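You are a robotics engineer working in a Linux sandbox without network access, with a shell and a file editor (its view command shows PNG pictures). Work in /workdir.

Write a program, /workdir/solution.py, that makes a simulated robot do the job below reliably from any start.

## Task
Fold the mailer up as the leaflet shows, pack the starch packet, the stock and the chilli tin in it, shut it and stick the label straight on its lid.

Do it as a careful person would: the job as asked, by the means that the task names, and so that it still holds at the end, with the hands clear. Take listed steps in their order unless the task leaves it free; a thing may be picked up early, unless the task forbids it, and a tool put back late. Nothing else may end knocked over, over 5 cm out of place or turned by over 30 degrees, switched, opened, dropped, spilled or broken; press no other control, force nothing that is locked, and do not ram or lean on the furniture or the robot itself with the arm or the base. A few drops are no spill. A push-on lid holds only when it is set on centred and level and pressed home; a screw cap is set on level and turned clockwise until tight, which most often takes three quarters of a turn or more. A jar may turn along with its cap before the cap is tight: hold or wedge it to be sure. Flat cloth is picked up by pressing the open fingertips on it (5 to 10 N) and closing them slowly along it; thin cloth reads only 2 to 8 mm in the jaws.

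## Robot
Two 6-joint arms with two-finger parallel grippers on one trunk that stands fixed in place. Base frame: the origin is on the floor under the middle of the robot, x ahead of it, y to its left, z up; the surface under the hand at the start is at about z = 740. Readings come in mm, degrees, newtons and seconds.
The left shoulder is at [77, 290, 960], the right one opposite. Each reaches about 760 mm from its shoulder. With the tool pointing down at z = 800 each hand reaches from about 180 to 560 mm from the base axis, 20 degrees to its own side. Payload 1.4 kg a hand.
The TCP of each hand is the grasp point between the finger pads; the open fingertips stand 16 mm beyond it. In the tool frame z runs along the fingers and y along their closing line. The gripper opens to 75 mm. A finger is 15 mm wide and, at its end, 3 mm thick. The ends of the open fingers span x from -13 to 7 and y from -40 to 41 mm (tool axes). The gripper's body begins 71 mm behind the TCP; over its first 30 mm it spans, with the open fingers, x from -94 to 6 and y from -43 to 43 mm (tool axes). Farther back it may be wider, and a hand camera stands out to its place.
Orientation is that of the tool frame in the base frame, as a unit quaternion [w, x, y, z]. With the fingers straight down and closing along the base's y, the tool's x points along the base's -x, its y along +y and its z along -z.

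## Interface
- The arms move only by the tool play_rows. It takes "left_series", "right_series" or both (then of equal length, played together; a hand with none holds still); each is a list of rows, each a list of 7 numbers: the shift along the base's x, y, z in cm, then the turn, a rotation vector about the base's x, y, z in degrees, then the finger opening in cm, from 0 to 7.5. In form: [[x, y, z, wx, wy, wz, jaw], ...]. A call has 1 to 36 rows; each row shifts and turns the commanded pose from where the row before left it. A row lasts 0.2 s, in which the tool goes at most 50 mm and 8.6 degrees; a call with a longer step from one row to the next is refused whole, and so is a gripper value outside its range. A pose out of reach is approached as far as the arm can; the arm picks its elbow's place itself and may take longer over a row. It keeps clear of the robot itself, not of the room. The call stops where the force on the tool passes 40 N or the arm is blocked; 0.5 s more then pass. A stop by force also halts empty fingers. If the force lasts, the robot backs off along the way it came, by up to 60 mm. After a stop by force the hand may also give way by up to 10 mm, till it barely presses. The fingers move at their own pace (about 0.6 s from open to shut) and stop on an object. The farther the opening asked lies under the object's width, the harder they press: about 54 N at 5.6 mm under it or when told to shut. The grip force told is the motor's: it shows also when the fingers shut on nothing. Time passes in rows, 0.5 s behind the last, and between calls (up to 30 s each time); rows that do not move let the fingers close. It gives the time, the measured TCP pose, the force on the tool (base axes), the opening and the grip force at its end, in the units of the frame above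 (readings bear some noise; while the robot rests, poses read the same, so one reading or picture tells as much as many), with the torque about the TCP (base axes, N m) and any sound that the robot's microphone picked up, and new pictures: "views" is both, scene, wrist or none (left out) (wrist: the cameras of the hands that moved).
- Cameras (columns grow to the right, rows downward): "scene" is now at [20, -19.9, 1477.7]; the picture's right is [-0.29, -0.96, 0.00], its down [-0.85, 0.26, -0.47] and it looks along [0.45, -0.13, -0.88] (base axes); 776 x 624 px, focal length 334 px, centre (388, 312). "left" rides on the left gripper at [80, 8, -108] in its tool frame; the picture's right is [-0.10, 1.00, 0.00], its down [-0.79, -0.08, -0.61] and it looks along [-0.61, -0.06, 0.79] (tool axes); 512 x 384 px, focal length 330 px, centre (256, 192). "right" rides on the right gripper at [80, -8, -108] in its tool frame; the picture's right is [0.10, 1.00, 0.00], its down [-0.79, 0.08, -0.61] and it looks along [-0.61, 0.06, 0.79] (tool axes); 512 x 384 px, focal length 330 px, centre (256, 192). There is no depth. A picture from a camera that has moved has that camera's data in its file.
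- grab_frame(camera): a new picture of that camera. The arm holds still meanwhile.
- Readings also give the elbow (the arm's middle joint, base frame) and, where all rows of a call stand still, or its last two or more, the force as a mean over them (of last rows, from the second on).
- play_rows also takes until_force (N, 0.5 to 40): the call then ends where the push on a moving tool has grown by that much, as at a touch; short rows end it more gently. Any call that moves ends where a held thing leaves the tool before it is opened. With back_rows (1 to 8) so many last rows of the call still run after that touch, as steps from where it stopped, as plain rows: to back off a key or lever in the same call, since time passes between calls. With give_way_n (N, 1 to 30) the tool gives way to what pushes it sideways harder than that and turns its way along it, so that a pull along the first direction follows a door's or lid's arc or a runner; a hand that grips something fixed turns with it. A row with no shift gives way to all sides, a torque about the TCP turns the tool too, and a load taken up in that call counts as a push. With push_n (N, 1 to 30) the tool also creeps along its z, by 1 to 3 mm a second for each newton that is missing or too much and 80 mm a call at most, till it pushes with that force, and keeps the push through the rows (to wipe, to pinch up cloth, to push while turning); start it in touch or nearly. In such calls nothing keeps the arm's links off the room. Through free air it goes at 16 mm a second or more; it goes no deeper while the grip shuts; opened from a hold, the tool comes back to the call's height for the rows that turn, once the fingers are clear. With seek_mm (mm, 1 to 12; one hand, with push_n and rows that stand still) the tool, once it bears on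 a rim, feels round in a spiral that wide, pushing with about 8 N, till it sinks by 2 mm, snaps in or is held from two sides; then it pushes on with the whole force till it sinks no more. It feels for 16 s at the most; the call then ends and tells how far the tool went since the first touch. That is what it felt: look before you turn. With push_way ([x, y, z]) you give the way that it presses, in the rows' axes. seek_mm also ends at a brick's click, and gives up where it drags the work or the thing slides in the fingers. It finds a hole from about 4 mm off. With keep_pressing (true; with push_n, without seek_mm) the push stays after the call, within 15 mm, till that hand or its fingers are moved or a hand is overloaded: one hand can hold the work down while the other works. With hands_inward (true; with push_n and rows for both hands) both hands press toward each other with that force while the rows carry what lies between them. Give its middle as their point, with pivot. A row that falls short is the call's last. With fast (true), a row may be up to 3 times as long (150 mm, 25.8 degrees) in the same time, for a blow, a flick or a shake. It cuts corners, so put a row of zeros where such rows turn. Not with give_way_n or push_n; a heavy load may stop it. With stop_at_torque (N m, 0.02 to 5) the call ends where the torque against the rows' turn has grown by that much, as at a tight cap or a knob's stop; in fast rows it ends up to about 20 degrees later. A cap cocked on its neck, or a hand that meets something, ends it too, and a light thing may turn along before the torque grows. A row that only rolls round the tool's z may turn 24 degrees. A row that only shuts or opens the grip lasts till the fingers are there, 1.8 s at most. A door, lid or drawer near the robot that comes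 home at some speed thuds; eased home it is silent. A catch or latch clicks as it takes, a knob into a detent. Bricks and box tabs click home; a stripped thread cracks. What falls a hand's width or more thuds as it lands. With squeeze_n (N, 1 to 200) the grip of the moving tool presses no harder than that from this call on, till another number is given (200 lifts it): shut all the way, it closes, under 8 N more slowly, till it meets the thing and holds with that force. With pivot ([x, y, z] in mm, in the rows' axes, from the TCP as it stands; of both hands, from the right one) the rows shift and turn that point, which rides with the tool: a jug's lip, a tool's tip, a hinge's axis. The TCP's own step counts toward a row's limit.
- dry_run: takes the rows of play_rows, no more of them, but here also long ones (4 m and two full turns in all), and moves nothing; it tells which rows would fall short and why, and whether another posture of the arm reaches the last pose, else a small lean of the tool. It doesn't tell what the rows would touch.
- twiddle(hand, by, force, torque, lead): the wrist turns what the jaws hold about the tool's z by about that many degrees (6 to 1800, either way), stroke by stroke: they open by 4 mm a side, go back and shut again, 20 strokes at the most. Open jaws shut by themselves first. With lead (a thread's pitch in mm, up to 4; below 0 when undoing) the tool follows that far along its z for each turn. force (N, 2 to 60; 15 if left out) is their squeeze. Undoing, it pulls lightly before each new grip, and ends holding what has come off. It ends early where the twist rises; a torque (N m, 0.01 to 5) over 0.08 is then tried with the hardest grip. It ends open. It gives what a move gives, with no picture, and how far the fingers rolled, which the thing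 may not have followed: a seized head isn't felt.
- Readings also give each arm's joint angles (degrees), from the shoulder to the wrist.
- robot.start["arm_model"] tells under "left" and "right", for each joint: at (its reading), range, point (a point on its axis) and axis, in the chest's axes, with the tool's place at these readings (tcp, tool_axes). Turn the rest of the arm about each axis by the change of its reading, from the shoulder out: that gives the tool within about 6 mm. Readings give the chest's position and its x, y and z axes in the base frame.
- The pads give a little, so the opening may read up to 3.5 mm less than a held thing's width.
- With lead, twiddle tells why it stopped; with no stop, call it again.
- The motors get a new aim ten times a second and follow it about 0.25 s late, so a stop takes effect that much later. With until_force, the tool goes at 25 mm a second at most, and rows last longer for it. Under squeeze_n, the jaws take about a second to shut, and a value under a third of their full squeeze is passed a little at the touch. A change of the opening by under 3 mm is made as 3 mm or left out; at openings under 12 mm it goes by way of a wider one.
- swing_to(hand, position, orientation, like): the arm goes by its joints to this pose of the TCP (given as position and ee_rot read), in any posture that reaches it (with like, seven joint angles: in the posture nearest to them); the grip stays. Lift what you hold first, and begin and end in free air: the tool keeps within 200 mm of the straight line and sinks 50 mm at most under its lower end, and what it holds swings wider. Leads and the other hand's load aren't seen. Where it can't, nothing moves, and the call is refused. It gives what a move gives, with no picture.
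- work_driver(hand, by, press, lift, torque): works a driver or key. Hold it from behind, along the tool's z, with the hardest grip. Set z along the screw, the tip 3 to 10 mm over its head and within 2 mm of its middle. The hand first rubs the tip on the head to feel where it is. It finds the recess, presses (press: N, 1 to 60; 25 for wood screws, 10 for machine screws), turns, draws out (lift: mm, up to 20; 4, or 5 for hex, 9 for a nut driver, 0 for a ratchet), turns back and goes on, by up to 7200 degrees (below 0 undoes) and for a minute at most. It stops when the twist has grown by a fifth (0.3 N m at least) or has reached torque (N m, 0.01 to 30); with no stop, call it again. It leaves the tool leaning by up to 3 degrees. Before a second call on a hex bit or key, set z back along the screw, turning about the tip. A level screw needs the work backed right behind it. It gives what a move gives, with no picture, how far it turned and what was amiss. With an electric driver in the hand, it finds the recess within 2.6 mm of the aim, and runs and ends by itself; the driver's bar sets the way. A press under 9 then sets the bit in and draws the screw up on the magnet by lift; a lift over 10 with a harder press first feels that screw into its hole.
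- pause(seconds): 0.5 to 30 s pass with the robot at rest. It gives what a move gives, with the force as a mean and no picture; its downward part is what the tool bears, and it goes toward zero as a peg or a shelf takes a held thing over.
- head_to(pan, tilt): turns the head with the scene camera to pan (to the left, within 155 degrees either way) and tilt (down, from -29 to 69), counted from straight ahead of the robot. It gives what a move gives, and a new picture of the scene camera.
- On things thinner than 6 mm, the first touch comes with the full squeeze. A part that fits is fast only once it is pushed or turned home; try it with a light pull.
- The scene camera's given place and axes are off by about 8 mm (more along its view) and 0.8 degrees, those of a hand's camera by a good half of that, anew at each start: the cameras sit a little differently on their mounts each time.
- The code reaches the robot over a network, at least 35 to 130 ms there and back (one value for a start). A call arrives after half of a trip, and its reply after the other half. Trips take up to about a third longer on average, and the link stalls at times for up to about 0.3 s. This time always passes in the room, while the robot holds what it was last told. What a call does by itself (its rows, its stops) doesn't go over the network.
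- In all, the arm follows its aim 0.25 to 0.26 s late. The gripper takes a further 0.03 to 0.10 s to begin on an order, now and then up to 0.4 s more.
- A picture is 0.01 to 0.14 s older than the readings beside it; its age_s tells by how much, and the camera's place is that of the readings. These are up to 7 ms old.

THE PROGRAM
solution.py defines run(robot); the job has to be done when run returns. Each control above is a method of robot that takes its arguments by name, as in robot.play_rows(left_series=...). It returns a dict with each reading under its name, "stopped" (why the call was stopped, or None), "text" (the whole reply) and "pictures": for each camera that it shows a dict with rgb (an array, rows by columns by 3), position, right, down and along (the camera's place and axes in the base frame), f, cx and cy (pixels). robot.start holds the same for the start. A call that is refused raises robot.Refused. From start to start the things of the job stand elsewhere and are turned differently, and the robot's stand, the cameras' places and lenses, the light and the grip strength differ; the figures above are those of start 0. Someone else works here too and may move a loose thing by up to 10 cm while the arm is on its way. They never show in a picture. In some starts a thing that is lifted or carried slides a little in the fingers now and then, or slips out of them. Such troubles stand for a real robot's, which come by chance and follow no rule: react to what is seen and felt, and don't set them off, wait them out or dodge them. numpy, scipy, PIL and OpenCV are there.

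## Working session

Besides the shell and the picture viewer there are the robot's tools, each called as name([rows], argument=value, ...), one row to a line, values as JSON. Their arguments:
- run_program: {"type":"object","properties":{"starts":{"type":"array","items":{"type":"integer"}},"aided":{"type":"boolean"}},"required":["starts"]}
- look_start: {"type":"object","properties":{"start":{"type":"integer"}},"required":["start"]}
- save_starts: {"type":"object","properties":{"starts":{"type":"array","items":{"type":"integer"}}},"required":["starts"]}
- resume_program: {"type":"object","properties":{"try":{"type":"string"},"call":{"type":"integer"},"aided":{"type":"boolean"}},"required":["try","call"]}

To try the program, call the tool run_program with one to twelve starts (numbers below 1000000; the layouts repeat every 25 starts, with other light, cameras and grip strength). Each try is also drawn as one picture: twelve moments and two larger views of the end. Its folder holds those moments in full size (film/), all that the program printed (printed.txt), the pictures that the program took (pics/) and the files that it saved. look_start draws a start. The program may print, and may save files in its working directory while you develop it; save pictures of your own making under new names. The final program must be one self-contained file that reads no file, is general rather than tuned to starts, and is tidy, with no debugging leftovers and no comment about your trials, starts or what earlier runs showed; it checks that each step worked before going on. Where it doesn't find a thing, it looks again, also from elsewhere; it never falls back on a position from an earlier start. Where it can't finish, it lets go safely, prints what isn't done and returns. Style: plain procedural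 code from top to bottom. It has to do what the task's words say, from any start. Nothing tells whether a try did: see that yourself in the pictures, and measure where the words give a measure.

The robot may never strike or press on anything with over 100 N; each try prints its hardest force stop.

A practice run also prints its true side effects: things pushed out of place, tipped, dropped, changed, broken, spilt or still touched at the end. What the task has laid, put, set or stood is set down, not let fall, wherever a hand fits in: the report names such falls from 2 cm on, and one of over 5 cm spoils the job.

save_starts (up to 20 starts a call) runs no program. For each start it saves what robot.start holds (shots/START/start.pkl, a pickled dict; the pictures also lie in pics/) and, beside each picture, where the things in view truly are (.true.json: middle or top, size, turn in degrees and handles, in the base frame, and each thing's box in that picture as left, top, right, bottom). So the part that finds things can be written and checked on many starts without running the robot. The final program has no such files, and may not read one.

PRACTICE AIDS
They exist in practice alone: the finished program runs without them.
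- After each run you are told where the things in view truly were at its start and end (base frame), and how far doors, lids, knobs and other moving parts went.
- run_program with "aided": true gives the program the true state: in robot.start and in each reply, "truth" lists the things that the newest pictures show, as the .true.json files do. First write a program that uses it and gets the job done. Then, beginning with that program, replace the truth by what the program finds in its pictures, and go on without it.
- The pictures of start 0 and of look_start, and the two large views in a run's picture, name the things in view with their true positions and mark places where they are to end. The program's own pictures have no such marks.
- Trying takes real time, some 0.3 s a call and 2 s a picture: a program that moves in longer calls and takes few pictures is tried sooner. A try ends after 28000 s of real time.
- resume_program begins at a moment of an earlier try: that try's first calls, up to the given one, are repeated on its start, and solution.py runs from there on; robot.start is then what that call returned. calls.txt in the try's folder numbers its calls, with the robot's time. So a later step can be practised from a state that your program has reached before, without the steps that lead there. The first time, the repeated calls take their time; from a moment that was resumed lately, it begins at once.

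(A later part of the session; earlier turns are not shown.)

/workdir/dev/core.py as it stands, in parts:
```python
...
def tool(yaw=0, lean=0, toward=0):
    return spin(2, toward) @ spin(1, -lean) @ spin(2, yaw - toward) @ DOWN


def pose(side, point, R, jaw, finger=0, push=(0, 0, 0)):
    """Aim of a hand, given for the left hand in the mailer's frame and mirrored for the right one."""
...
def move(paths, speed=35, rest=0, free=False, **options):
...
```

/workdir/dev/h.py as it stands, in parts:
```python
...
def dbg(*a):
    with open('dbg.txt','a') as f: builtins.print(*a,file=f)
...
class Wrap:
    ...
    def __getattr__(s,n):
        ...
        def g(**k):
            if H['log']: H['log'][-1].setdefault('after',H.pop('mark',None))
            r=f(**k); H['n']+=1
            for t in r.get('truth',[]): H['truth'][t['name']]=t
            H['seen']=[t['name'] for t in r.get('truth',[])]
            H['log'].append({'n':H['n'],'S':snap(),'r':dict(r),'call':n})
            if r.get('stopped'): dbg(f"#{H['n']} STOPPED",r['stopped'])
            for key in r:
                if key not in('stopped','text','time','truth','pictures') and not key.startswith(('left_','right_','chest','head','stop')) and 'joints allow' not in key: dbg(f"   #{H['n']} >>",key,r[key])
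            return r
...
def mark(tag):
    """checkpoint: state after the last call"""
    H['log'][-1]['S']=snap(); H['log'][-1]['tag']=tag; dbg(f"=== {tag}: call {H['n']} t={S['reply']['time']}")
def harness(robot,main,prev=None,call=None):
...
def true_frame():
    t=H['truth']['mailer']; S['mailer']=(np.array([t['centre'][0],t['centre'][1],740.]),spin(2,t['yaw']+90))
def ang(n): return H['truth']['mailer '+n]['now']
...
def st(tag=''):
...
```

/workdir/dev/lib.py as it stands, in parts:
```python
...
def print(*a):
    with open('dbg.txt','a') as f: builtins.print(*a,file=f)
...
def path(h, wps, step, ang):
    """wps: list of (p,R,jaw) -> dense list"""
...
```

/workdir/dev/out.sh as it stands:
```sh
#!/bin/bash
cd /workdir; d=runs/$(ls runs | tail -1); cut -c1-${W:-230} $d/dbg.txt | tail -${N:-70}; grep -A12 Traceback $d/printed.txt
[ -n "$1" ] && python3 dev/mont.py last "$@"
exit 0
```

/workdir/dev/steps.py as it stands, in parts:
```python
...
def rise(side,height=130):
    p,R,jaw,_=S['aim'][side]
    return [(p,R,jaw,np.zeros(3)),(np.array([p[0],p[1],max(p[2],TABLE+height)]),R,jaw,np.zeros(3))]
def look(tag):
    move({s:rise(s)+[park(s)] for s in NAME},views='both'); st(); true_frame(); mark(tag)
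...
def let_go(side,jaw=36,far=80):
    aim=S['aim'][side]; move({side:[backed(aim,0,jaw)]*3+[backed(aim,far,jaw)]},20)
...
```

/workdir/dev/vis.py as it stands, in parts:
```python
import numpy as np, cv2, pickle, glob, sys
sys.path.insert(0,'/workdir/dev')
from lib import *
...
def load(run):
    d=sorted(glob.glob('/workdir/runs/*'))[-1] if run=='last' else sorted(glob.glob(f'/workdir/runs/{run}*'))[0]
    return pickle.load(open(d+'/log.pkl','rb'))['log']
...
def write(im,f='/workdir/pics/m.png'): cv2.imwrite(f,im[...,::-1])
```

```bash
cd /workdir
python3 - <<'E'
import sys; sys.path.insert(0,'/workdir/dev')
from vis import *
L=load('035')
for e in L:
    if e['n'] in(104,105,106): print(e['r']['text'][:330].replace('\n',' | '), [k for k in e['r'] if not k.startswith(('left','right'))])
g=lambda n,k: (255*([e for e in L if e['n']==n][0]['r']['pictures'][k]['rgb'][::-1,::-1]/255.)**.7).astype(np.uint8)
write(np.vstack([np.hstack([g(104,'left'),g(105,'left')]),np.hstack([g(107,'left'),g(109,'right')])]))
E
```

```text
time: 283.3 | left_position: [392.8, 82.4, 789.6] | left_ee_rot: [0.19, 0.027, 0.981, 0.0] | left_wrist_force: [-0.6, -1.1, 1.7] | left_ft_torque: [-0.08, 0.01, -0.01] | left_width: 35.3 | left_finger_force: 0.6 | left_joint angles: [35.0, 31.4, 0.0, 110.3, 19.7, 101.8, 29.8] | left_elbow: [188.9, 209.9, 1184.9] | right_position: [434.5, -128.5,  ['stopped', 'text', 'time', 'chest position', 'chest axes', 'head pan, tilt', 'truth', 'pictures']
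time: 286.3 | left_position: [393.2, 87.7, 786.2] | left_ee_rot: [0.187, 0.023, 0.982, -0.008] | left_wrist_force: [-0.3, 1.6, 10.0] | left_mean force: [-0.69, 1.81, 10.27] | left_ft_torque: [-0.41, 0.11, 0.06] | left_width: 8.6 | left_finger_force: 54.1 | left_joint angles: [33.8, 31.3, 0.0, 111.4, 18.4, 100.5, 29.3] | left_elbow: [189.9, 213.0, ['stopped', 'text', 'time', 'chest position', 'chest axes', 'head pan, tilt', 'truth', 'pictures']
time: 288.3 | left_position: [367.5, 87.5, 844.1] | left_ee_rot: [0.189, 0.029, 0.982, -0.006] | left_wrist_force: [1.7, -0.2, -1.6] | left_ft_torque: [-0.05, 0.03, -0.03] | left_width: 39.6 | left_finger_force: 0.1 | left_joint angles: [36.4, 20.4, 0.0, 112.5, 28.6, 101.7, 31.0] | left_elbow: [150.1, 234.0, 1206.9] | right_position: [434.6, -128 ['stopped', 'text', 'time', 'chest position', 'chest axes', 'head pan, tilt', 'truth', 'pictures']
```

View /workdir/pics/m.png

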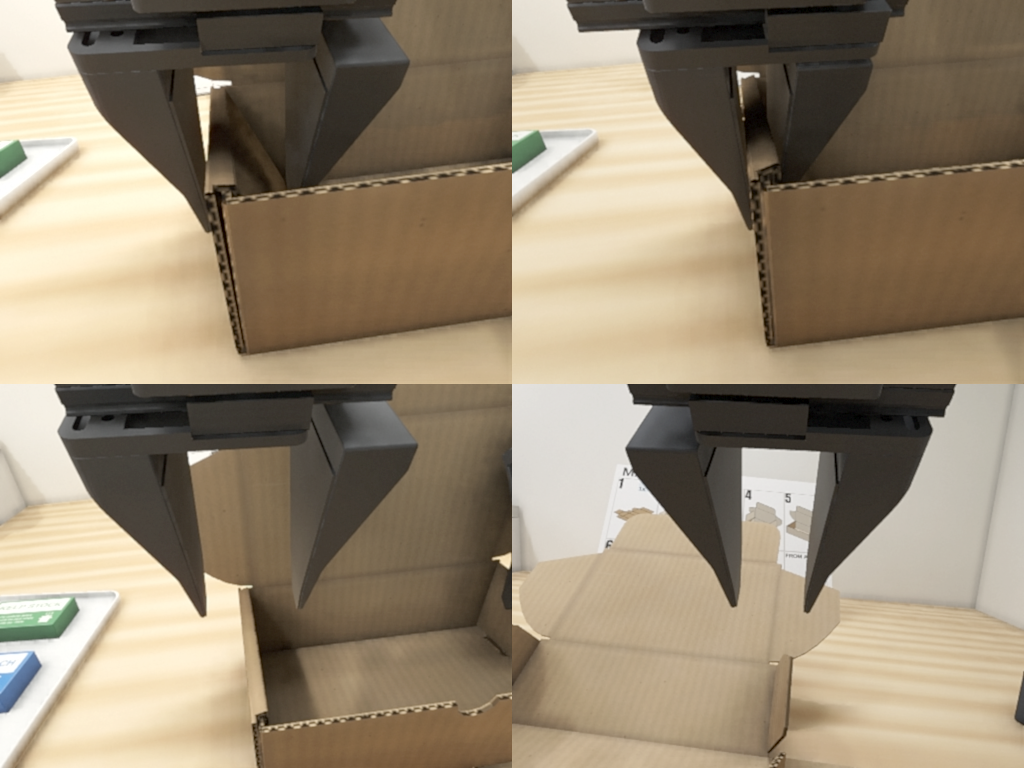

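```bash
cd /workdir; cat >> dev/steps.py <<'E'
def side_click(side):
    F=lambda z,J,f,u=22,fwd=38: pose(side,[u,109.5,z],tool(0,fwd),J,0,[0,0,-f])
    move({side:[F(26,18,0,-20,22),F(28,18,0,-20,22),F(28,18,0)]},8,views='wrist'); st('loose')
    move({side:[F(14,15,0),F(12,14,12)]},4,views='wrist'); st('12N')
    move({side:[F(10,14,25)]},4,rest=2,views='wrist'); st('25N')
    move({side:[F(10,0,25)]*4},4,views='wrist'); st('squeezed')
    move({side:[F(12,0,0)]},8,views='wrist'); st('eased')
E
cat > solution.py <<'E'
import sys; sys.path.insert(0,'/workdir/dev')
from steps import *
def run(robot): harness(robot,main,'035',105)
def main():
    true_frame(); side_click(LEFT); mark('clicked')
    let_go(LEFT,40,70); move({LEFT:rise(LEFT,150)},views='both'); st('left off')
    let_go(RIGHT,30,70); move({RIGHT:rise(RIGHT,150)},views='both'); st('right off')
    look('end')
E
```

```text
(no output)
```

resume_program(try="035_start2", call=105, aided=true)

```text
start 2: the program ran to its end; ended at 305 s after 10 calls; force stops 1, the hardest at 40 N; side effects: none; picture: runs/036_start2/film.png
truly, at the start (base frame, mm): mailer middle [405.0, -50.0, 741.0], turned -97.0 degrees; starch packet middle [488.0, 336.0, 754.0], turned -97.0 degrees; mailer inside top [409.0, -51.0, 743.0], turned -97.0 degrees; stock middle [575.0, 320.0, 754.0], turned -97.0 degrees; chilli tin middle [398.0, 352.0, 754.0], turned -100.0 degrees; label middle [483.0, -454.0, 815.0], turned -75.0 degrees; mailer front wall middle [308.0, -38.0, 741.0], turned to 0.0 degrees (shut 90.0, open 0.0); mailer right front ear middle [292.0, -174.0, 741.0], turned to -0.0 degrees (shut 90.0, open 0.0); mailer left inner wall middle [434.0, 177.0, 741.0], turned to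 0.0 degrees (shut 90.0, open 0.0); mailer left front ear middle [327.0, 99.0, 741.0], turned to -0.0 degrees (shut 90.0, open 0.0); mailer left wall top middle [429.0, 138.0, 741.0], turned to 0.0 degrees (shut 90.0, open 0.0); mailer left outer wall middle [424.0, 99.0, 741.0], turned to 0.0 degrees (shut 90.0, open 0.0); mailer right outer wall middle [386.0, -199.0, 741.0], turned to 0.0 degrees (shut 90.0, open 0.0); white goods tray middle [485.0, 337.0, 747.0], turned -100.0 degrees; mailer right wall top middle [381.0, -239.0, 741.0], turned to 0.0 degrees (shut 90.0, open 0.0); mailer back wall middle [502.0, -63.0, 741.0], turned to -0.0 degrees (shut 90.0, open 0.0)
truly, at the end (base frame, mm): mailer middle [430.0, -17.0, 781.0], turned -95.0 degrees; starch packet middle [488.0, 336.0, 754.0], turned -97.0 degrees; stock middle [575.0, 320.0, 754.0], turned -97.0 degrees; chilli tin middle [398.0, 352.0, 754.0], turned -100.0 degrees; label middle [483.0, -454.0, 815.0], turned -75.0 degrees; mailer right front ear middle [415.0, -130.0, 835.0], turned to 81.4 degrees (shut 90.0, open 0.0); mailer left front ear middle [435.0, 97.0, 834.0], turned to 82.7 degrees (shut 90.0, open 0.0); mailer left wall top middle [483.0, 138.0, 827.0], turned to 43.2 degrees (shut 90.0, open 0.0); mailer right inner wall middle [410.0, -245.0, 781.0], turned to 0.4 degrees (shut 90.0, open 0.0); mailer right wall top middle [413.0, -206.0, 781.0], turned to -0.4 degrees (shut 90.0, open 0.0); mailer left outer wall middle [461.0, 118.0, 802.0], turned to 50.7 degrees (shut 90.0, open 0.0); mailer left inner wall middle [493.0, 106.0, 843.0], turned to 57.5 degrees (shut 90.0, open 0.0); mailer right outer wall middle [417.0, -166.0, 781.0], turned to 0.2 degrees (shut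 90.0, open 0.0); mailer front wall middle [402.0, -14.0, 850.0], turned to 83.1 degrees (shut 90.0, open 0.0); mailer right back ear middle [503.0, -134.0, 770.0], turned to 88.9 degrees (shut 90.0, open 0.0); mailer left back ear middle [523.0, 87.0, 769.0], turned to 85.8 degrees (shut 90.0, open 0.0)
truly, parts that move: mailer front wall turns from 90 (shut) to 0 (open) degrees: 0 at the start, 0 to 85.9 on the way, 83.1 at the end; mailer right front ear turns from 90 (shut) to 0 (open) degrees: -0 at the start, -0 to 82 on the way, 81.4 at the end; mailer left inner wall turns from 90 (shut) to 0 (open) degrees: 0 at the start, 0 to 110.9 on the way, 57.5 at the end; mailer left front ear turns from 90 (shut) to 0 (open) degrees: -0 at the start, -0 to 90 on the way, 82.7 at the end; mailer left wall top turns from 90 (shut) to 0 (open) degrees: 0 at the start, 0 to 97.2 on the way, 43.2 at the end; mailer left outer wall turns from 90 (shut) to 0 (open) degrees: 0 at the start, 0 to 90.3 on the way, 50.7 at the end; mailer right outer wall turns from 90 (shut) to 0 (open) degrees: 0 at the start, 0 to 0.2 on the way, 0.2 at the end; mailer right wall top turns from 90 (shut) to 0 (open) degrees: 0 at the start, -0.4 to 0 on the way, -0.4 at the end
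```

```bash
cd /workdir; dev/out.sh _ -c 6 -s 0.5
```

```text
#106 loose L[ 23 108 32]e[ 1 -1 4]F[-2 0 1]w19 R[ 36 -110 39]e[ 1 1 -3]F[-2 -1 14]w2 M[414 -17 742]-93,0 BW=90 FW=86? LBE=91? LFE=90 LIW=110 LOW=90 LWT=69 L=-1? RBE=90? RFE=82 RLW=-1
#107 12N L[ 21 108 18]e[-1 -2 6]F[-2 1 20]w16 R[ 36 -110 39]e[ 1 2 -3]F[-2 -2 14]w2 M[414 -17 741]-93,0 BW=90 FW=86? LBE=91? LFE=90 LIW=109 LOW=90 LWT=70 L=-1? RBE=90? RFE=82 RLW=-1
#108 25N L[ 13 110 8]e[-9 1 -2]F[-1 0 34]w16 R[ 36 -110 39]e[ 1 2 -3]F[-2 -2 13]w2 M[414 -17 741]-93,0 BW=90 FW=86? LBE=91? LFE=90 LIW=109 LOW=90 LWT=70 L=-1? RBE=90? RFE=82 RLW=-1
#109 STOPPED stopped in row 1 (left hand): the force on the tool passed its limit at 40 N (the readings are from after the stop); the commanded pose is now the measured one
#109 squeezed L[ 28 104 23]e[0 0 0]F[-1 1 4]w8 R[ 44 -109 45]e[0 0 0]F[0 0 0]w2 M[420 -19 743]-93,1 BW=90 FW=86? LBE=91? LFE=90 LIW=111 LOW=90 LWT=69 L=-1? RBE=90? RFE=82 RLW=-1
#110 eased L[ 27 102 21]e[ 5 -7 9]F[-1 2 9]w8 R[ 42 -110 43]e[-2 -1 -2]F[ 1 0 -1]w2 M[419 -20 742]-94,1 BW=90 FW=86 LBE=91? LFE=90 LIW=111 LOW=90 LWT=69 L=-1? RBE=90? RFE=82 RLW=-1
=== clicked: call 110 t=295.3
#112 left off L[-35 115 124]e[-14 6 -12]F[ 1 -1 -1]w40 R[ 40 -108 42]e[-4 1 -3]F[ 0 -1 0]w2 M[418 -17 741]-94,0 BW=90 FW=85? LBE=91? LFE=90 LIW=107 LOW=90 LWT=70 L=-1? RBE=90? RFE=82 RLW=-1
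#114 right off L[-35 115 124]e[-14 6 -12]F[ 0 -1 -1]w40 R[ -11 -108 133]e[-5 1 -4]F[-1 -1 -2]w30 M[425 -16 773]-95,30 BW=38 FW=83 LBE=91? LFE=83 LIW=58 LOW=51 LWT=43 L=-1? RBE=90? RFE=81 RLW=-1?
#115  L[-56 216 175]e[-16 6 -15]F[-3 0 -2]w50 R[ -48 -211 185]e[-8 -1 -5]F[-5 0 -2]w50 M[430 -17 781]-95,39 BW=38? FW=83 LBE=86 LFE=83 LIW=58 LOW=51 LWT=43 L=-1? RBE=89 RFE=81 RLW=-1?
=== end: call 115 t=304.6
/workdir/runs/036_start2 14
```

```bash
cd /workdir; python3 - <<'E'
import sys; sys.path.insert(0,'/workdir/dev')
from vis import *
L=load('036')
def g(n,k):
    return (255*([e for e in L if e['n']==n][0]['r']['pictures'][k]['rgb'][::-1,::-1]/255.)**.6).astype(np.uint8)
write(np.vstack([np.hstack([g(106,'left'),g(107,'left')]),np.hstack([g(108,'left'),g(112,'left')])]))
for e in L:
    if e['n'] in (105,107,108,112): print(e['n'],[(t['name'],t['centre'],t.get('pivot'),t['now']) for t in e['r']['truth'] if t['name'] in('mailer left inner wall','mailer left wall top','mailer left outer wall')])
E
```

```text
105 [('mailer left inner wall', [419.0, 89.0, 781.0], [419.0, 89.0, 817.0], 109.8), ('mailer left outer wall', [419.0, 95.0, 778.0], [419.0, 95.0, 741.0], 90.3), ('mailer left wall top', [419.0, 92.0, 816.0], [419.0, 95.0, 814.0], 70.3)]
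107 [('mailer left outer wall', [421.0, 96.0, 778.0], [421.0, 96.0, 741.0], 89.9), ('mailer left inner wall', [421.0, 89.0, 781.0], [421.0, 90.0, 817.0], 109.0), ('mailer left wall top', [421.0, 93.0, 816.0], [421.0, 96.0, 814.0], 69.7)]
108 [('mailer left outer wall', [421.0, 96.0, 778.0], [421.0, 96.0, 741.0], 89.9), ('mailer left inner wall', [421.0, 89.0, 781.0], [421.0, 90.0, 817.0], 108.7), ('mailer left wall top', [421.0, 93.0, 816.0], [421.0, 96.0, 814.0], 70.0)]
112 [('mailer left wall top', [426.0, 93.0, 816.0], [426.0, 96.0, 815.0], 69.7), ('mailer left inner wall', [425.0, 88.0, 781.0], [426.0, 90.0, 817.0], 106.8), ('mailer left outer wall', [426.0, 96.0, 778.0], [426.0, 96.0, 742.0], 89.7)]
```

View /workdir/pics/m.png

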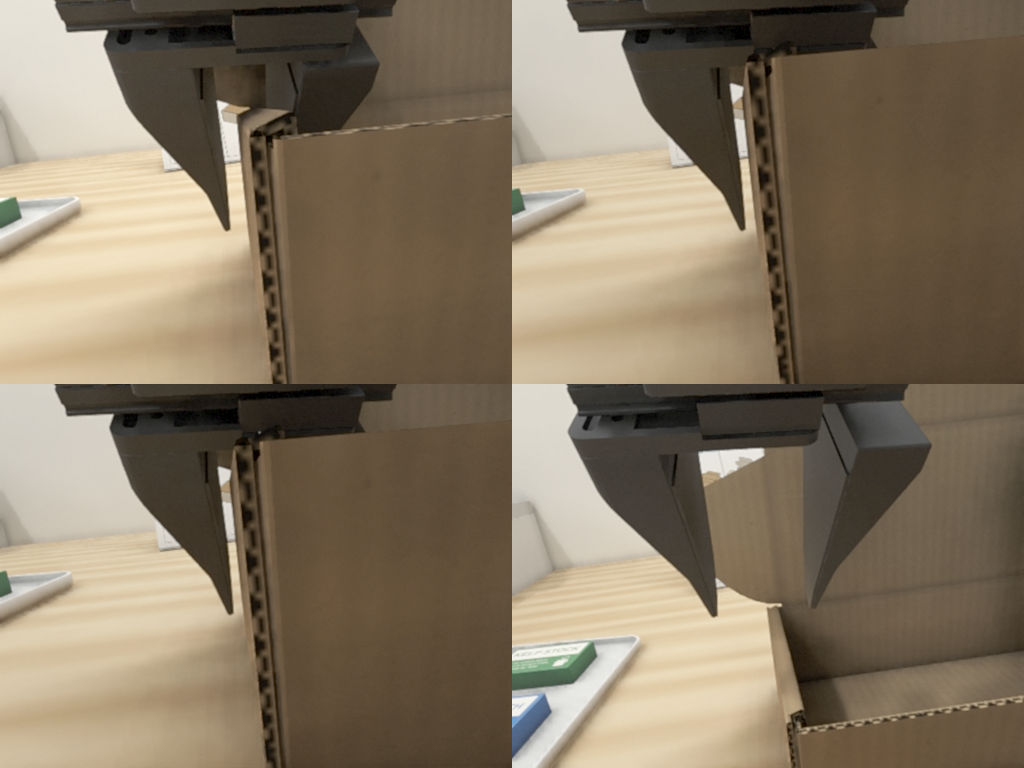

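```bash
cd /workdir; cat > solution.py <<'E'
import sys; sys.path.insert(0,'/workdir/dev')
from steps import *
def run(robot): harness(robot,main,'036',107)
def fine(tag): dbg(tag,[ang('left '+n) for n in ('outer wall','wall top','inner wall')],S['reply']['left_width'],S['reply']['left_finger_force']); st()
def main():
    p,R,jaw,push=S['aim'][LEFT]
    for f in (5,12,25,200):
        move({LEFT:[(p,R,0,push)]*5},squeeze_n=f,views='wrist'); fine(f'squeeze {f}')
    for i in range(2):
        move({LEFT:[(p,R,13,push)]*3},views='wrist'); fine('open')
        move({LEFT:[(p,R,0,push)]*5},squeeze_n=10,views='wrist'); fine('again')
    move({LEFT:[(p,R,0,push*0)]},5); mark('clicked')
    let_go(LEFT,40,70); move({LEFT:rise(LEFT,150)},views='both'); st('left off')
    let_go(RIGHT,30,70); move({RIGHT:rise(RIGHT,150)},views='both'); st('right off')
    look('end')
E
```

```text
(no output)
```

resume_program(try="036_start2", call=107, aided=true)

```text
start 2: the program ran to its end; ended at 320 s after 14 calls; force stops 0; side effects: none; picture: runs/037_start2/film.png
truly, at the start (base frame, mm): mailer middle [405.0, -50.0, 741.0], turned -97.0 degrees; starch packet middle [488.0, 336.0, 754.0], turned -97.0 degrees; mailer inside top [409.0, -51.0, 743.0], turned -97.0 degrees; stock middle [575.0, 320.0, 754.0], turned -97.0 degrees; chilli tin middle [398.0, 352.0, 754.0], turned -100.0 degrees; label middle [483.0, -454.0, 815.0], turned -75.0 degrees; mailer front wall middle [308.0, -38.0, 741.0], turned to 0.0 degrees (shut 90.0, open 0.0); mailer right front ear middle [292.0, -174.0, 741.0], turned to -0.0 degrees (shut 90.0, open 0.0); mailer left inner wall middle [434.0, 177.0, 741.0], turned to 0.0 degrees (shut 90.0, open 0.0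); mailer left front ear middle [327.0, 99.0, 741.0], turned to -0.0 degrees (shut 90.0, open 0.0); mailer left wall top middle [429.0, 138.0, 741.0], turned to 0.0 degrees (shut 90.0, open 0.0); mailer left outer wall middle [424.0, 99.0, 741.0], turned to 0.0 degrees (shut 90.0, open 0.0); mailer right outer wall middle [386.0, -199.0, 741.0], turned to 0.0 degrees (shut 90.0, open 0.0); white goods tray middle [485.0, 337.0, 747.0], turned -100.0 degrees; mailer right wall top middle [381.0, -239.0, 741.0], turned to 0.0 degrees (shut 90.0, open 0.0); mailer back wall middle [502.0, -63.0, 741.0], turned to -0.0 degrees (shut 90.0, open 0.0)
truly, at the end (base frame, mm): mailer middle [414.0, -19.0, 741.0], turned -94.0 degrees; starch packet middle [488.0, 336.0, 754.0], turned -97.0 degrees; mailer inside top [418.0, -19.0, 743.0], turned -94.0 degrees; stock middle [575.0, 320.0, 754.0], turned -97.0 degrees; chilli tin middle [398.0, 352.0, 754.0], turned -100.0 degrees; label middle [483.0, -454.0, 815.0], turned -75.0 degrees; mailer right lid wing middle [469.0, -152.0, 875.0], turned to -1.1 degrees (shut 90.0, open 0.0); mailer left lid wing middle [484.0, 107.0, 875.0], turned to 0.1 degrees (shut 90.0, open 0.0); mailer left wall top middle [421.0, 91.0, 814.0], turned to 91.2 degrees (shut 90.0, open 0.0); mailer right front ear middle [372.0, -130.0, 778.0], turned to 81.1 degrees (shut 90.0, open 0.0); mailer left front ear middle [386.0, 94.0, 778.0], turned to 89.5 degrees (shut 90.0, open 0.0); mailer left outer wall middle [421.0, 95.0, 778.0], turned to 89.6 degrees (shut 90.0, open 0.0); mailer left inner wall middle [421.0, 88.0, 778.0], turned to 88.2 degrees (shut 90.0, open 0.0); mailer right back ear middle [441.0, -135.0, 777.0], turned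 to 80.2 degrees (shut 90.0, open 0.0); mailer right inner wall middle [400.0, -247.0, 742.0], turned to 0.3 degrees (shut 90.0, open 0.0); mailer right wall top middle [403.0, -208.0, 742.0], turned to -0.4 degrees (shut 90.0, open 0.0)
truly, parts that move: mailer front wall turns from 90 (shut) to 0 (open) degrees: 0 at the start, 0 to 88.1 on the way, 88.1 at the end; mailer right front ear turns from 90 (shut) to 0 (open) degrees: -0 at the start, -0 to 82 on the way, 81.1 at the end; mailer left inner wall turns from 90 (shut) to 0 (open) degrees: 0 at the start, 0 to 110.2 on the way, 88.2 at the end; mailer left front ear turns from 90 (shut) to 0 (open) degrees: -0 at the start, -0 to 90.7 on the way, 89.5 at the end; mailer left wall top turns from 90 (shut) to 0 (open) degrees: 0 at the start, 0 to 91.9 on the way, 91.2 at the end; mailer left outer wall turns from 90 (shut) to 0 (open) degrees: 0 at the start, 0 to 90.4 on the way, 89.6 at the end; mailer right outer wall turns from 90 (shut) to 0 (open) degrees: 0 at the start, 0 to 0.1 on the way, 0 at the end; mailer right wall top turns from 90 (shut) to 0 (open) degrees: 0 at the start, -0.4 to 0 on the way, -0.4 at the end
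```

```bash
cd /workdir; W=200 dev/out.sh
```

```text
squeeze 5 [90.4, 68.7, 110.1] 13.0 7.2
#108  L[ 20 106 18]e[-2 -3 6]F[-2 1 22]w13 R[ 36 -110 39]e[ 1 2 -3]F[-2 -2 13]w2 M[415 -17 741]-93,0 BW=90 FW=86? LBE=91? LFE=91 LIW=110 LOW=90 LWT=69 L=-1? RBE=90? RFE=82 RLW=-1
squeeze 12 [90.4, 68.7, 110.2] 10.1 12.9
#109  L[ 20 105 18]e[-2 -4 6]F[-2 2 21]w10 R[ 36 -110 39]e[ 1 2 -3]F[-2 -2 14]w2 M[415 -17 741]-93,0 BW=90 FW=86? LBE=91? LFE=91 LIW=110 LOW=90 LWT=69 L=-1? RBE=90? RFE=82 RLW=-1
squeeze 25 [90.3, 72.4, 107.7] 9.0 24.5
#110  L[ 20 105 17]e[-2 -4 5]F[-2 3 20]w9 R[ 36 -110 39]e[ 1 2 -3]F[-2 -2 14]w2 M[415 -17 741]-93,0 BW=90 FW=86? LBE=91? LFE=90 LIW=108 LOW=90 LWT=72 L=-1? RBE=90? RFE=82 RLW=-1
squeeze 200 [90.3, 73.6, 106.6] 9.0 24.7
#111  L[ 20 105 17]e[-2 -4 5]F[-2 2 20]w9 R[ 36 -110 39]e[ 1 2 -3]F[-2 -1 14]w2 M[415 -17 741]-93,0 BW=90 FW=86? LBE=91? LFE=90 LIW=107 LOW=90 LWT=74 L=-1? RBE=90? RFE=82 RLW=-1
   #112 >> heard click, click
open [89.7, 91.6, 88.8] 13.0 0.0
#112  L[ 21 106 15]e[-1 -4 3]F[-1 0 19]w13 R[ 36 -109 39]e[ 1 2 -3]F[-2 -1 14]w2 M[415 -17 741]-93,0 BW=90 FW=88 LBE=91? LFE=90 LIW=89 LOW=90 LWT=92 L=-1? RBE=90? RFE=82 RLW=-1
again [90.3, 91.6, 88.8] 9.4 9.1
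#113  L[ 21 107 16]e[-1 -3 4]F[-1 2 20]w9 R[ 36 -110 39]e[ 1 2 -3]F[-2 0 14]w2 M[415 -17 741]-93,0 BW=90 FW=88? LBE=91? LFE=90 LIW=89 LOW=90 LWT=92 L=-1? RBE=90? RFE=82 RLW=-1
open [89.6, 91.8, 88.3] 12.6 0.2
#114  L[ 21 106 16]e[-1 -3 4]F[-1 0 19]w13 R[ 36 -109 39]e[ 1 2 -3]F[-1 -1 14]w2 M[415 -17 741]-93,0 BW=90 FW=88 LBE=91? LFE=90 LIW=88 LOW=90 LWT=92 L=-1? RBE=90? RFE=82 RLW=-1
again [90.3, 91.9, 88.4] 9.0 29.9
#115  L[ 21 107 16]e[-1 -3 4]F[-2 1 19]w9 R[ 36 -110 39]e[ 1 2 -3]F[-2 -1 14]w2 M[415 -17 741]-93,0 BW=90 FW=88? LBE=91? LFE=90 LIW=88 LOW=90 LWT=92 L=-1? RBE=90? RFE=82 RLW=-1
=== clicked: call 116 t=309.9
#118 left off L[-20 109 139]e[1 0 3]F[ 1 2 -2]w40 R[ 36 -110 39]e[ 1 2 -3]F[-2 -2 14]w2 M[415 -17 742]-93,0 BW=90 FW=88? LBE=91? LFE=90? LIW=88 LOW=90 LWT=91 L=-1 RBE=90? RFE=82 RLW=-1
#120 right off L[-20 109 139]e[1 0 3]F[ 0 0 -1]w40 R[ -12 -109 139]e[0 2 2]F[ 0 0 -3]w30 M[414 -19 741]-94,0 BW=90? FW=88? LBE=91? LFE=90? LIW=88 LOW=90 LWT=91 L=-1 RBE=80 RFE=81 RLW=-1
#121  L[-39 210 192]e[1 0 2]F[-4 0 -1]w49 R[ -39 -209 189]e[ 1 1 -1]F[-4 0 -1]w50 M[414 -19 741]-94,0 BW=90? FW=88? LBE=91? LFE=90 LIW=88 LOW=90 LWT=91 L=-1? RBE=80 RFE=81 RLW=-1
=== end: call 121 t=320.1
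```

```bash
cd /workdir; cat dev/core.py; cat dev/h.py
```

```text
import numpy as np
from scipy.spatial.transform import Rotation

LEFT, RIGHT = 1, -1
NAME = {LEFT: 'left', RIGHT: 'right'}
TABLE = 740.0
DOWN = np.diag([-1.0, 1.0, -1.0])
MIRROR = np.diag([1.0, -1.0, 1.0])
LINKS = np.array([[20.1, 0, 0], [0, 0, 263.8], [-60.1, 0, 244.9], [0, 0, 73.8], [0, 0, 0], [43.9, 0, 166.3]])
STIFFNESS = np.array([80.0, 72, 65, 13, 13, 10])
FRICTION = np.array([0.18, 0.62, 0.4, 0.25, 0.3, 0.3])
S = {}


def turn(vector):
    return Rotation.from_rotvec(vector, degrees=True).as_matrix()


def turn_of(R):
    return Rotation.from_matrix(R).as_rotvec(degrees=True)


def spin(axis, degrees):
    c, s = cos_sin(degrees)
    i, j = (axis + 1) % 3, (axis + 2) % 3
    R = np.eye(3)
    R[i, i], R[i, j], R[j, i], R[j, j] = c, -s, s, c
    return R


def cos_sin(degrees):
    return np.cos(np.radians(degrees)), np.sin(np.radians(degrees))


def forward(side, q):
    p, R, points, axes = np.array([60.0, side * 300, 959.8]), np.eye(3), [], []
    for angle, axis, sign, link in zip(q - [0, 0, 0, 0, 90, 0], (2, 1, 1, 1, 0, 2), (-side, 1, 1, 1, -side, -side), LINKS):
        points.append(p)
        axes.append(sign * R[:, axis])
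        R = R @ spin(axis, sign * angle)
        p = p + R @ link
    return p, R, np.array(points), np.array(axes)


def inverse(side, p, R):
    wrist = p - R @ LINKS[5] - [60, side * 300, 959.8]
    heading = np.degrees(np.arctan2(wrist[1], wrist[0]))
    local = spin(2, -heading) @ R
    pitch = np.degrees(np.arctan2(local[0, 2], local[2, 2])) % 360
    swing = np.degrees(np.arcsin(np.clip(local[1, 2], -1, 1)))
    rest = spin(0, swing) @ spin(1, -pitch) @ local
    roll = np.degrees(np.arctan2(rest[1, 0], rest[0, 0]))
    c, s = cos_sin(pitch)
    out, up = np.hypot(wrist[0], wrist[1]) - 20.1 - 73.8 * s, wrist[2] - 73.8 * c
    upper, lower = 263.8, np.hypot(60.1, 244.9)
    bend = np.arccos(np.clip((out ** 2 + up ** 2 - upper ** 2 - lower ** 2) / (2 * upper * lower), -1, 1))
    shoulder = np.degrees(np.arctan2(out, up) - np.arctan2(lower * np.sin(bend), upper + lower * np.cos(bend)))
    elbow = np.degrees(bend + np.arctan2(60.1, 244.9))
    return np.array([-side * heading, shoulder, elbow, pitch - shoulder - elbow, 90 + side * swing, -side * roll])


def measured(side):
    w, x, y, z = S['reply'][NAME[side] + '_ee_rot']
    return np.array(S['reply'][NAME[side] + '_position'], float), Rotation.from_quat([x, y, z, w]).as_matrix()


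def rebase(side):
    p, R = measured(side)
    S['command'][side] = p, R
    S['aim'][side] = p, R, S['aim'][side][2], np.zeros(3)
    S['lead'][side] = np.zeros(6)


def trim(side):
    (p, R), aim, command = measured(side), S['aim'][side], S['command'][side]
    S['command'][side] = command[0] + p - aim[0], R @ aim[1].T @ command[1]


def begin(robot):
    S.update(robot=robot, reply=robot.start, command={}, aim={}, lead={})
    for side in NAME:
        S['aim'][side] = None, None, robot.start[NAME[side] + '_width'], None
        rebase(side)


def tool(yaw=0, lean=0, toward=0):
    return spin(2, toward) @ spin(1, -lean) @ spin(2, yaw - toward) @ DOWN


def pose(side, point, R, jaw, finger=0, push=(0, 0, 0)):
    """Aim of a hand, given for the left hand in the mailer's frame and mirrored for the right one."""
    origin, axes = S['mailer']
    flip = MIRROR if side == RIGHT else np.eye(3)
    R, tip, offset = axes @ flip @ R @ flip, origin + axes @ flip @ point, flip @ [2, finger * jaw / 2, 16]
    for _ in range(20):
        q = inverse(side, tip - R @ offset, R)
        if q[2] > 30 and q[3] < 82:
            break
        R = turn(-2 * axes[:, 1]) @ R
    return tip - R @ offset, R, jaw, axes @ flip @ push


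def between(start, aims, speed):
    dense = []
    for aim in aims:
        (p, R, jaw, push), rotation = start, turn_of(aim[1] @ start[1].T)
        count = np.ceil(max(np.linalg.norm(aim[0] - p) / speed, np.linalg.norm(rotation) / min(6.0, 1 + speed / 2),
                            np.linalg.norm(aim[3] - push) / max(2.0, speed / 5), 1e-3))
        for share in np.arange(1, count + 1) / count:
            dense.append((p + share * (aim[0] - p), turn(share * rotation) @ R, jaw + share * (aim[2] - jaw), push + share * (aim[3] - push)))
        start = aim
    return dense


def row_to(side, aim):
    before = inverse(side, *S['aim'][side][:2])
    q = inverse(side, *aim[:2])
    S['lead'][side] = np.clip(S['lead'][side] + 2 * (q - before), -FRICTION, FRICTION)
    p0, R0, points, axes = forward(side, q)
    torque = np.cross(axes, (p0 + R0 @ [2, 0, 16] - points) / 1000) @ aim[3]
    p1, R1 = forward(side, q + S['lead'][side] + np.degrees(torque / STIFFNESS))[:2]
    p, R = aim[0] + p1 - p0, R1 @ R0.T @ aim[1]
    shift, rotation = p - S['command'][side][0], turn_of(R @ S['command'][side][1].T)
    shift, rotation = shift * min(1, 49 / (np.linalg.norm(shift) + 1e-9)), rotation * min(1, 8.5 / (np.linalg.norm(rotation) + 1e-9))
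    S['command'][side] = S['command'][side][0] + shift, turn(rotation) @ S['command'][side][1]
    S['aim'][side] = aim
    return [*map(float, shift / 10), *map(float, rotation), float(np.clip(aim[2] / 10, 0, 7.5))]


def move(paths, speed=35, rest=0, free=False, **options):
    dense = {side: between(S['aim'][side], aims, speed) for side, aims in paths.items()}
    count = max(map(len, dense.values())) + rest
    views = options.pop('views', 'none')
    for first in range(0, count, 36):
        rows = {NAME[side] + '_series': [row_to(side, aims[min(i, len(aims) - 1)]) for i in range(first, min(count, first + 36))]
                for side, aims in dense.items()}
        reply = S['reply'] = S['robot'].play_rows(**rows, **options, views=views if first + 36 >= count else 'none')
        short = any('out of reach' in key for key in reply)
        if reply['stopped'] or short:
            for side in NAME if reply['stopped'] else paths:
                rebase(side)
            return False
    for side in paths if free else ():
        trim(side)
    return True
"""dev harness: logging, resume, truth"""
import sys, pickle, builtins, copy, os, glob
sys.path.insert(0,'/workdir/dev')
import numpy as np
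import core
from core import *
np.set_printoptions(precision=1, suppress=True, linewidth=200)
H={'n':0,'log':[],'truth':{},'seen':[]}
def dbg(*a):
    with open('dbg.txt','a') as f: builtins.print(*a,file=f)
def snap(): return copy.deepcopy({k:v for k,v in S.items() if k not in('robot','reply')})
class Wrap:
    def __init__(s,r): s.r=r; s.start=r.start; s.Refused=r.Refused
    def __getattr__(s,n):
        f=getattr(s.r,n)
        def g(**k):
            if H['log']: H['log'][-1].setdefault('after',H.pop('mark',None))
            r=f(**k); H['n']+=1
            for t in r.get('truth',[]): H['truth'][t['name']]=t
            H['seen']=[t['name'] for t in r.get('truth',[])]
            H['log'].append({'n':H['n'],'S':snap(),'r':dict(r),'call':n})
            if r.get('stopped'): dbg(f"#{H['n']} STOPPED",r['stopped'])
            for key in r:
                if key not in('stopped','text','time','truth','pictures') and not key.startswith(('left_','right_','chest','head','stop')) and 'joints allow' not in key: dbg(f"   #{H['n']} >>",key,r[key])
            return r
        return g
def mark(tag):
    """checkpoint: state after the last call"""
    H['log'][-1]['S']=snap(); H['log'][-1]['tag']=tag; dbg(f"=== {tag}: call {H['n']} t={S['reply']['time']}")
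def harness(robot,main,prev=None,call=None):
    w=Wrap(robot); begin(w)
    for t in robot.start.get('truth',[]): H['truth'][t['name']]=t
    if prev:
        for e in pickle.load(open(glob.glob(f'/workdir/runs/{prev}*')[0]+'/log.pkl','rb'))['log']:
            if e['n']<=call:
                H['n']=e['n']; S.update(e['S'])
                for t in e['r'].get('truth',[]): H['truth'][t['name']]=t
                H['log'].append({**e,'r':{k:v for k,v in e['r'].items() if k!='pictures'}})
    try: main()
    finally: pickle.dump({'log':H['log']},open('log.pkl','wb'))
def true_frame():
    t=H['truth']['mailer']; S['mailer']=(np.array([t['centre'][0],t['centre'][1],740.]),spin(2,t['yaw']+90))
def ang(n): return H['truth']['mailer '+n]['now']
def angles():
    return ' '.join(f"{''.join(w[0] for w in n.split()[1:]).upper()}={t['now']:.0f}{'' if n in H['seen'] else '?'}" for n,t in sorted(H['truth'].items()) if 'now' in t and abs(t['now'])>0.9)
def st(tag=''):
    o,A=S['mailer']; s=''
    for side in NAME:
        p,R=measured(side); n=NAME[side]
        e=A.T@(p+R@[2,0,16]-S['aim'][side][0]-S['aim'][side][1]@[2,0,16])
        s+=f"{n[0].upper()}{(A.T@(p+R@[2,0,16]-o)).round().astype(int)}e{e.round().astype(int)}F{np.round(S['reply'][n+'_wrist_force']).astype(int)}w{S['reply'][n+'_width']:.0f} "
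    m=H['truth'].get('mailer')
    if m: s+=f"M{np.array(m['centre'],int)}{m['yaw']:.0f},{m['tilt']} "
    dbg(f"#{H['n']} {tag} "+' '.join(s.split())+' '+angles())
QMIN=np.array([-148.,-88,2,-88,2,-118]); QMAX=np.array([173.,118,175,88,178,118])
def margin(side,aim):
    q=inverse(side,*aim[:2]); m=np.minimum(q-QMIN,QMAX-q); m[2]=min(m[2],q[2]-13.8)
    return m.min(),int(m.argmin())
```

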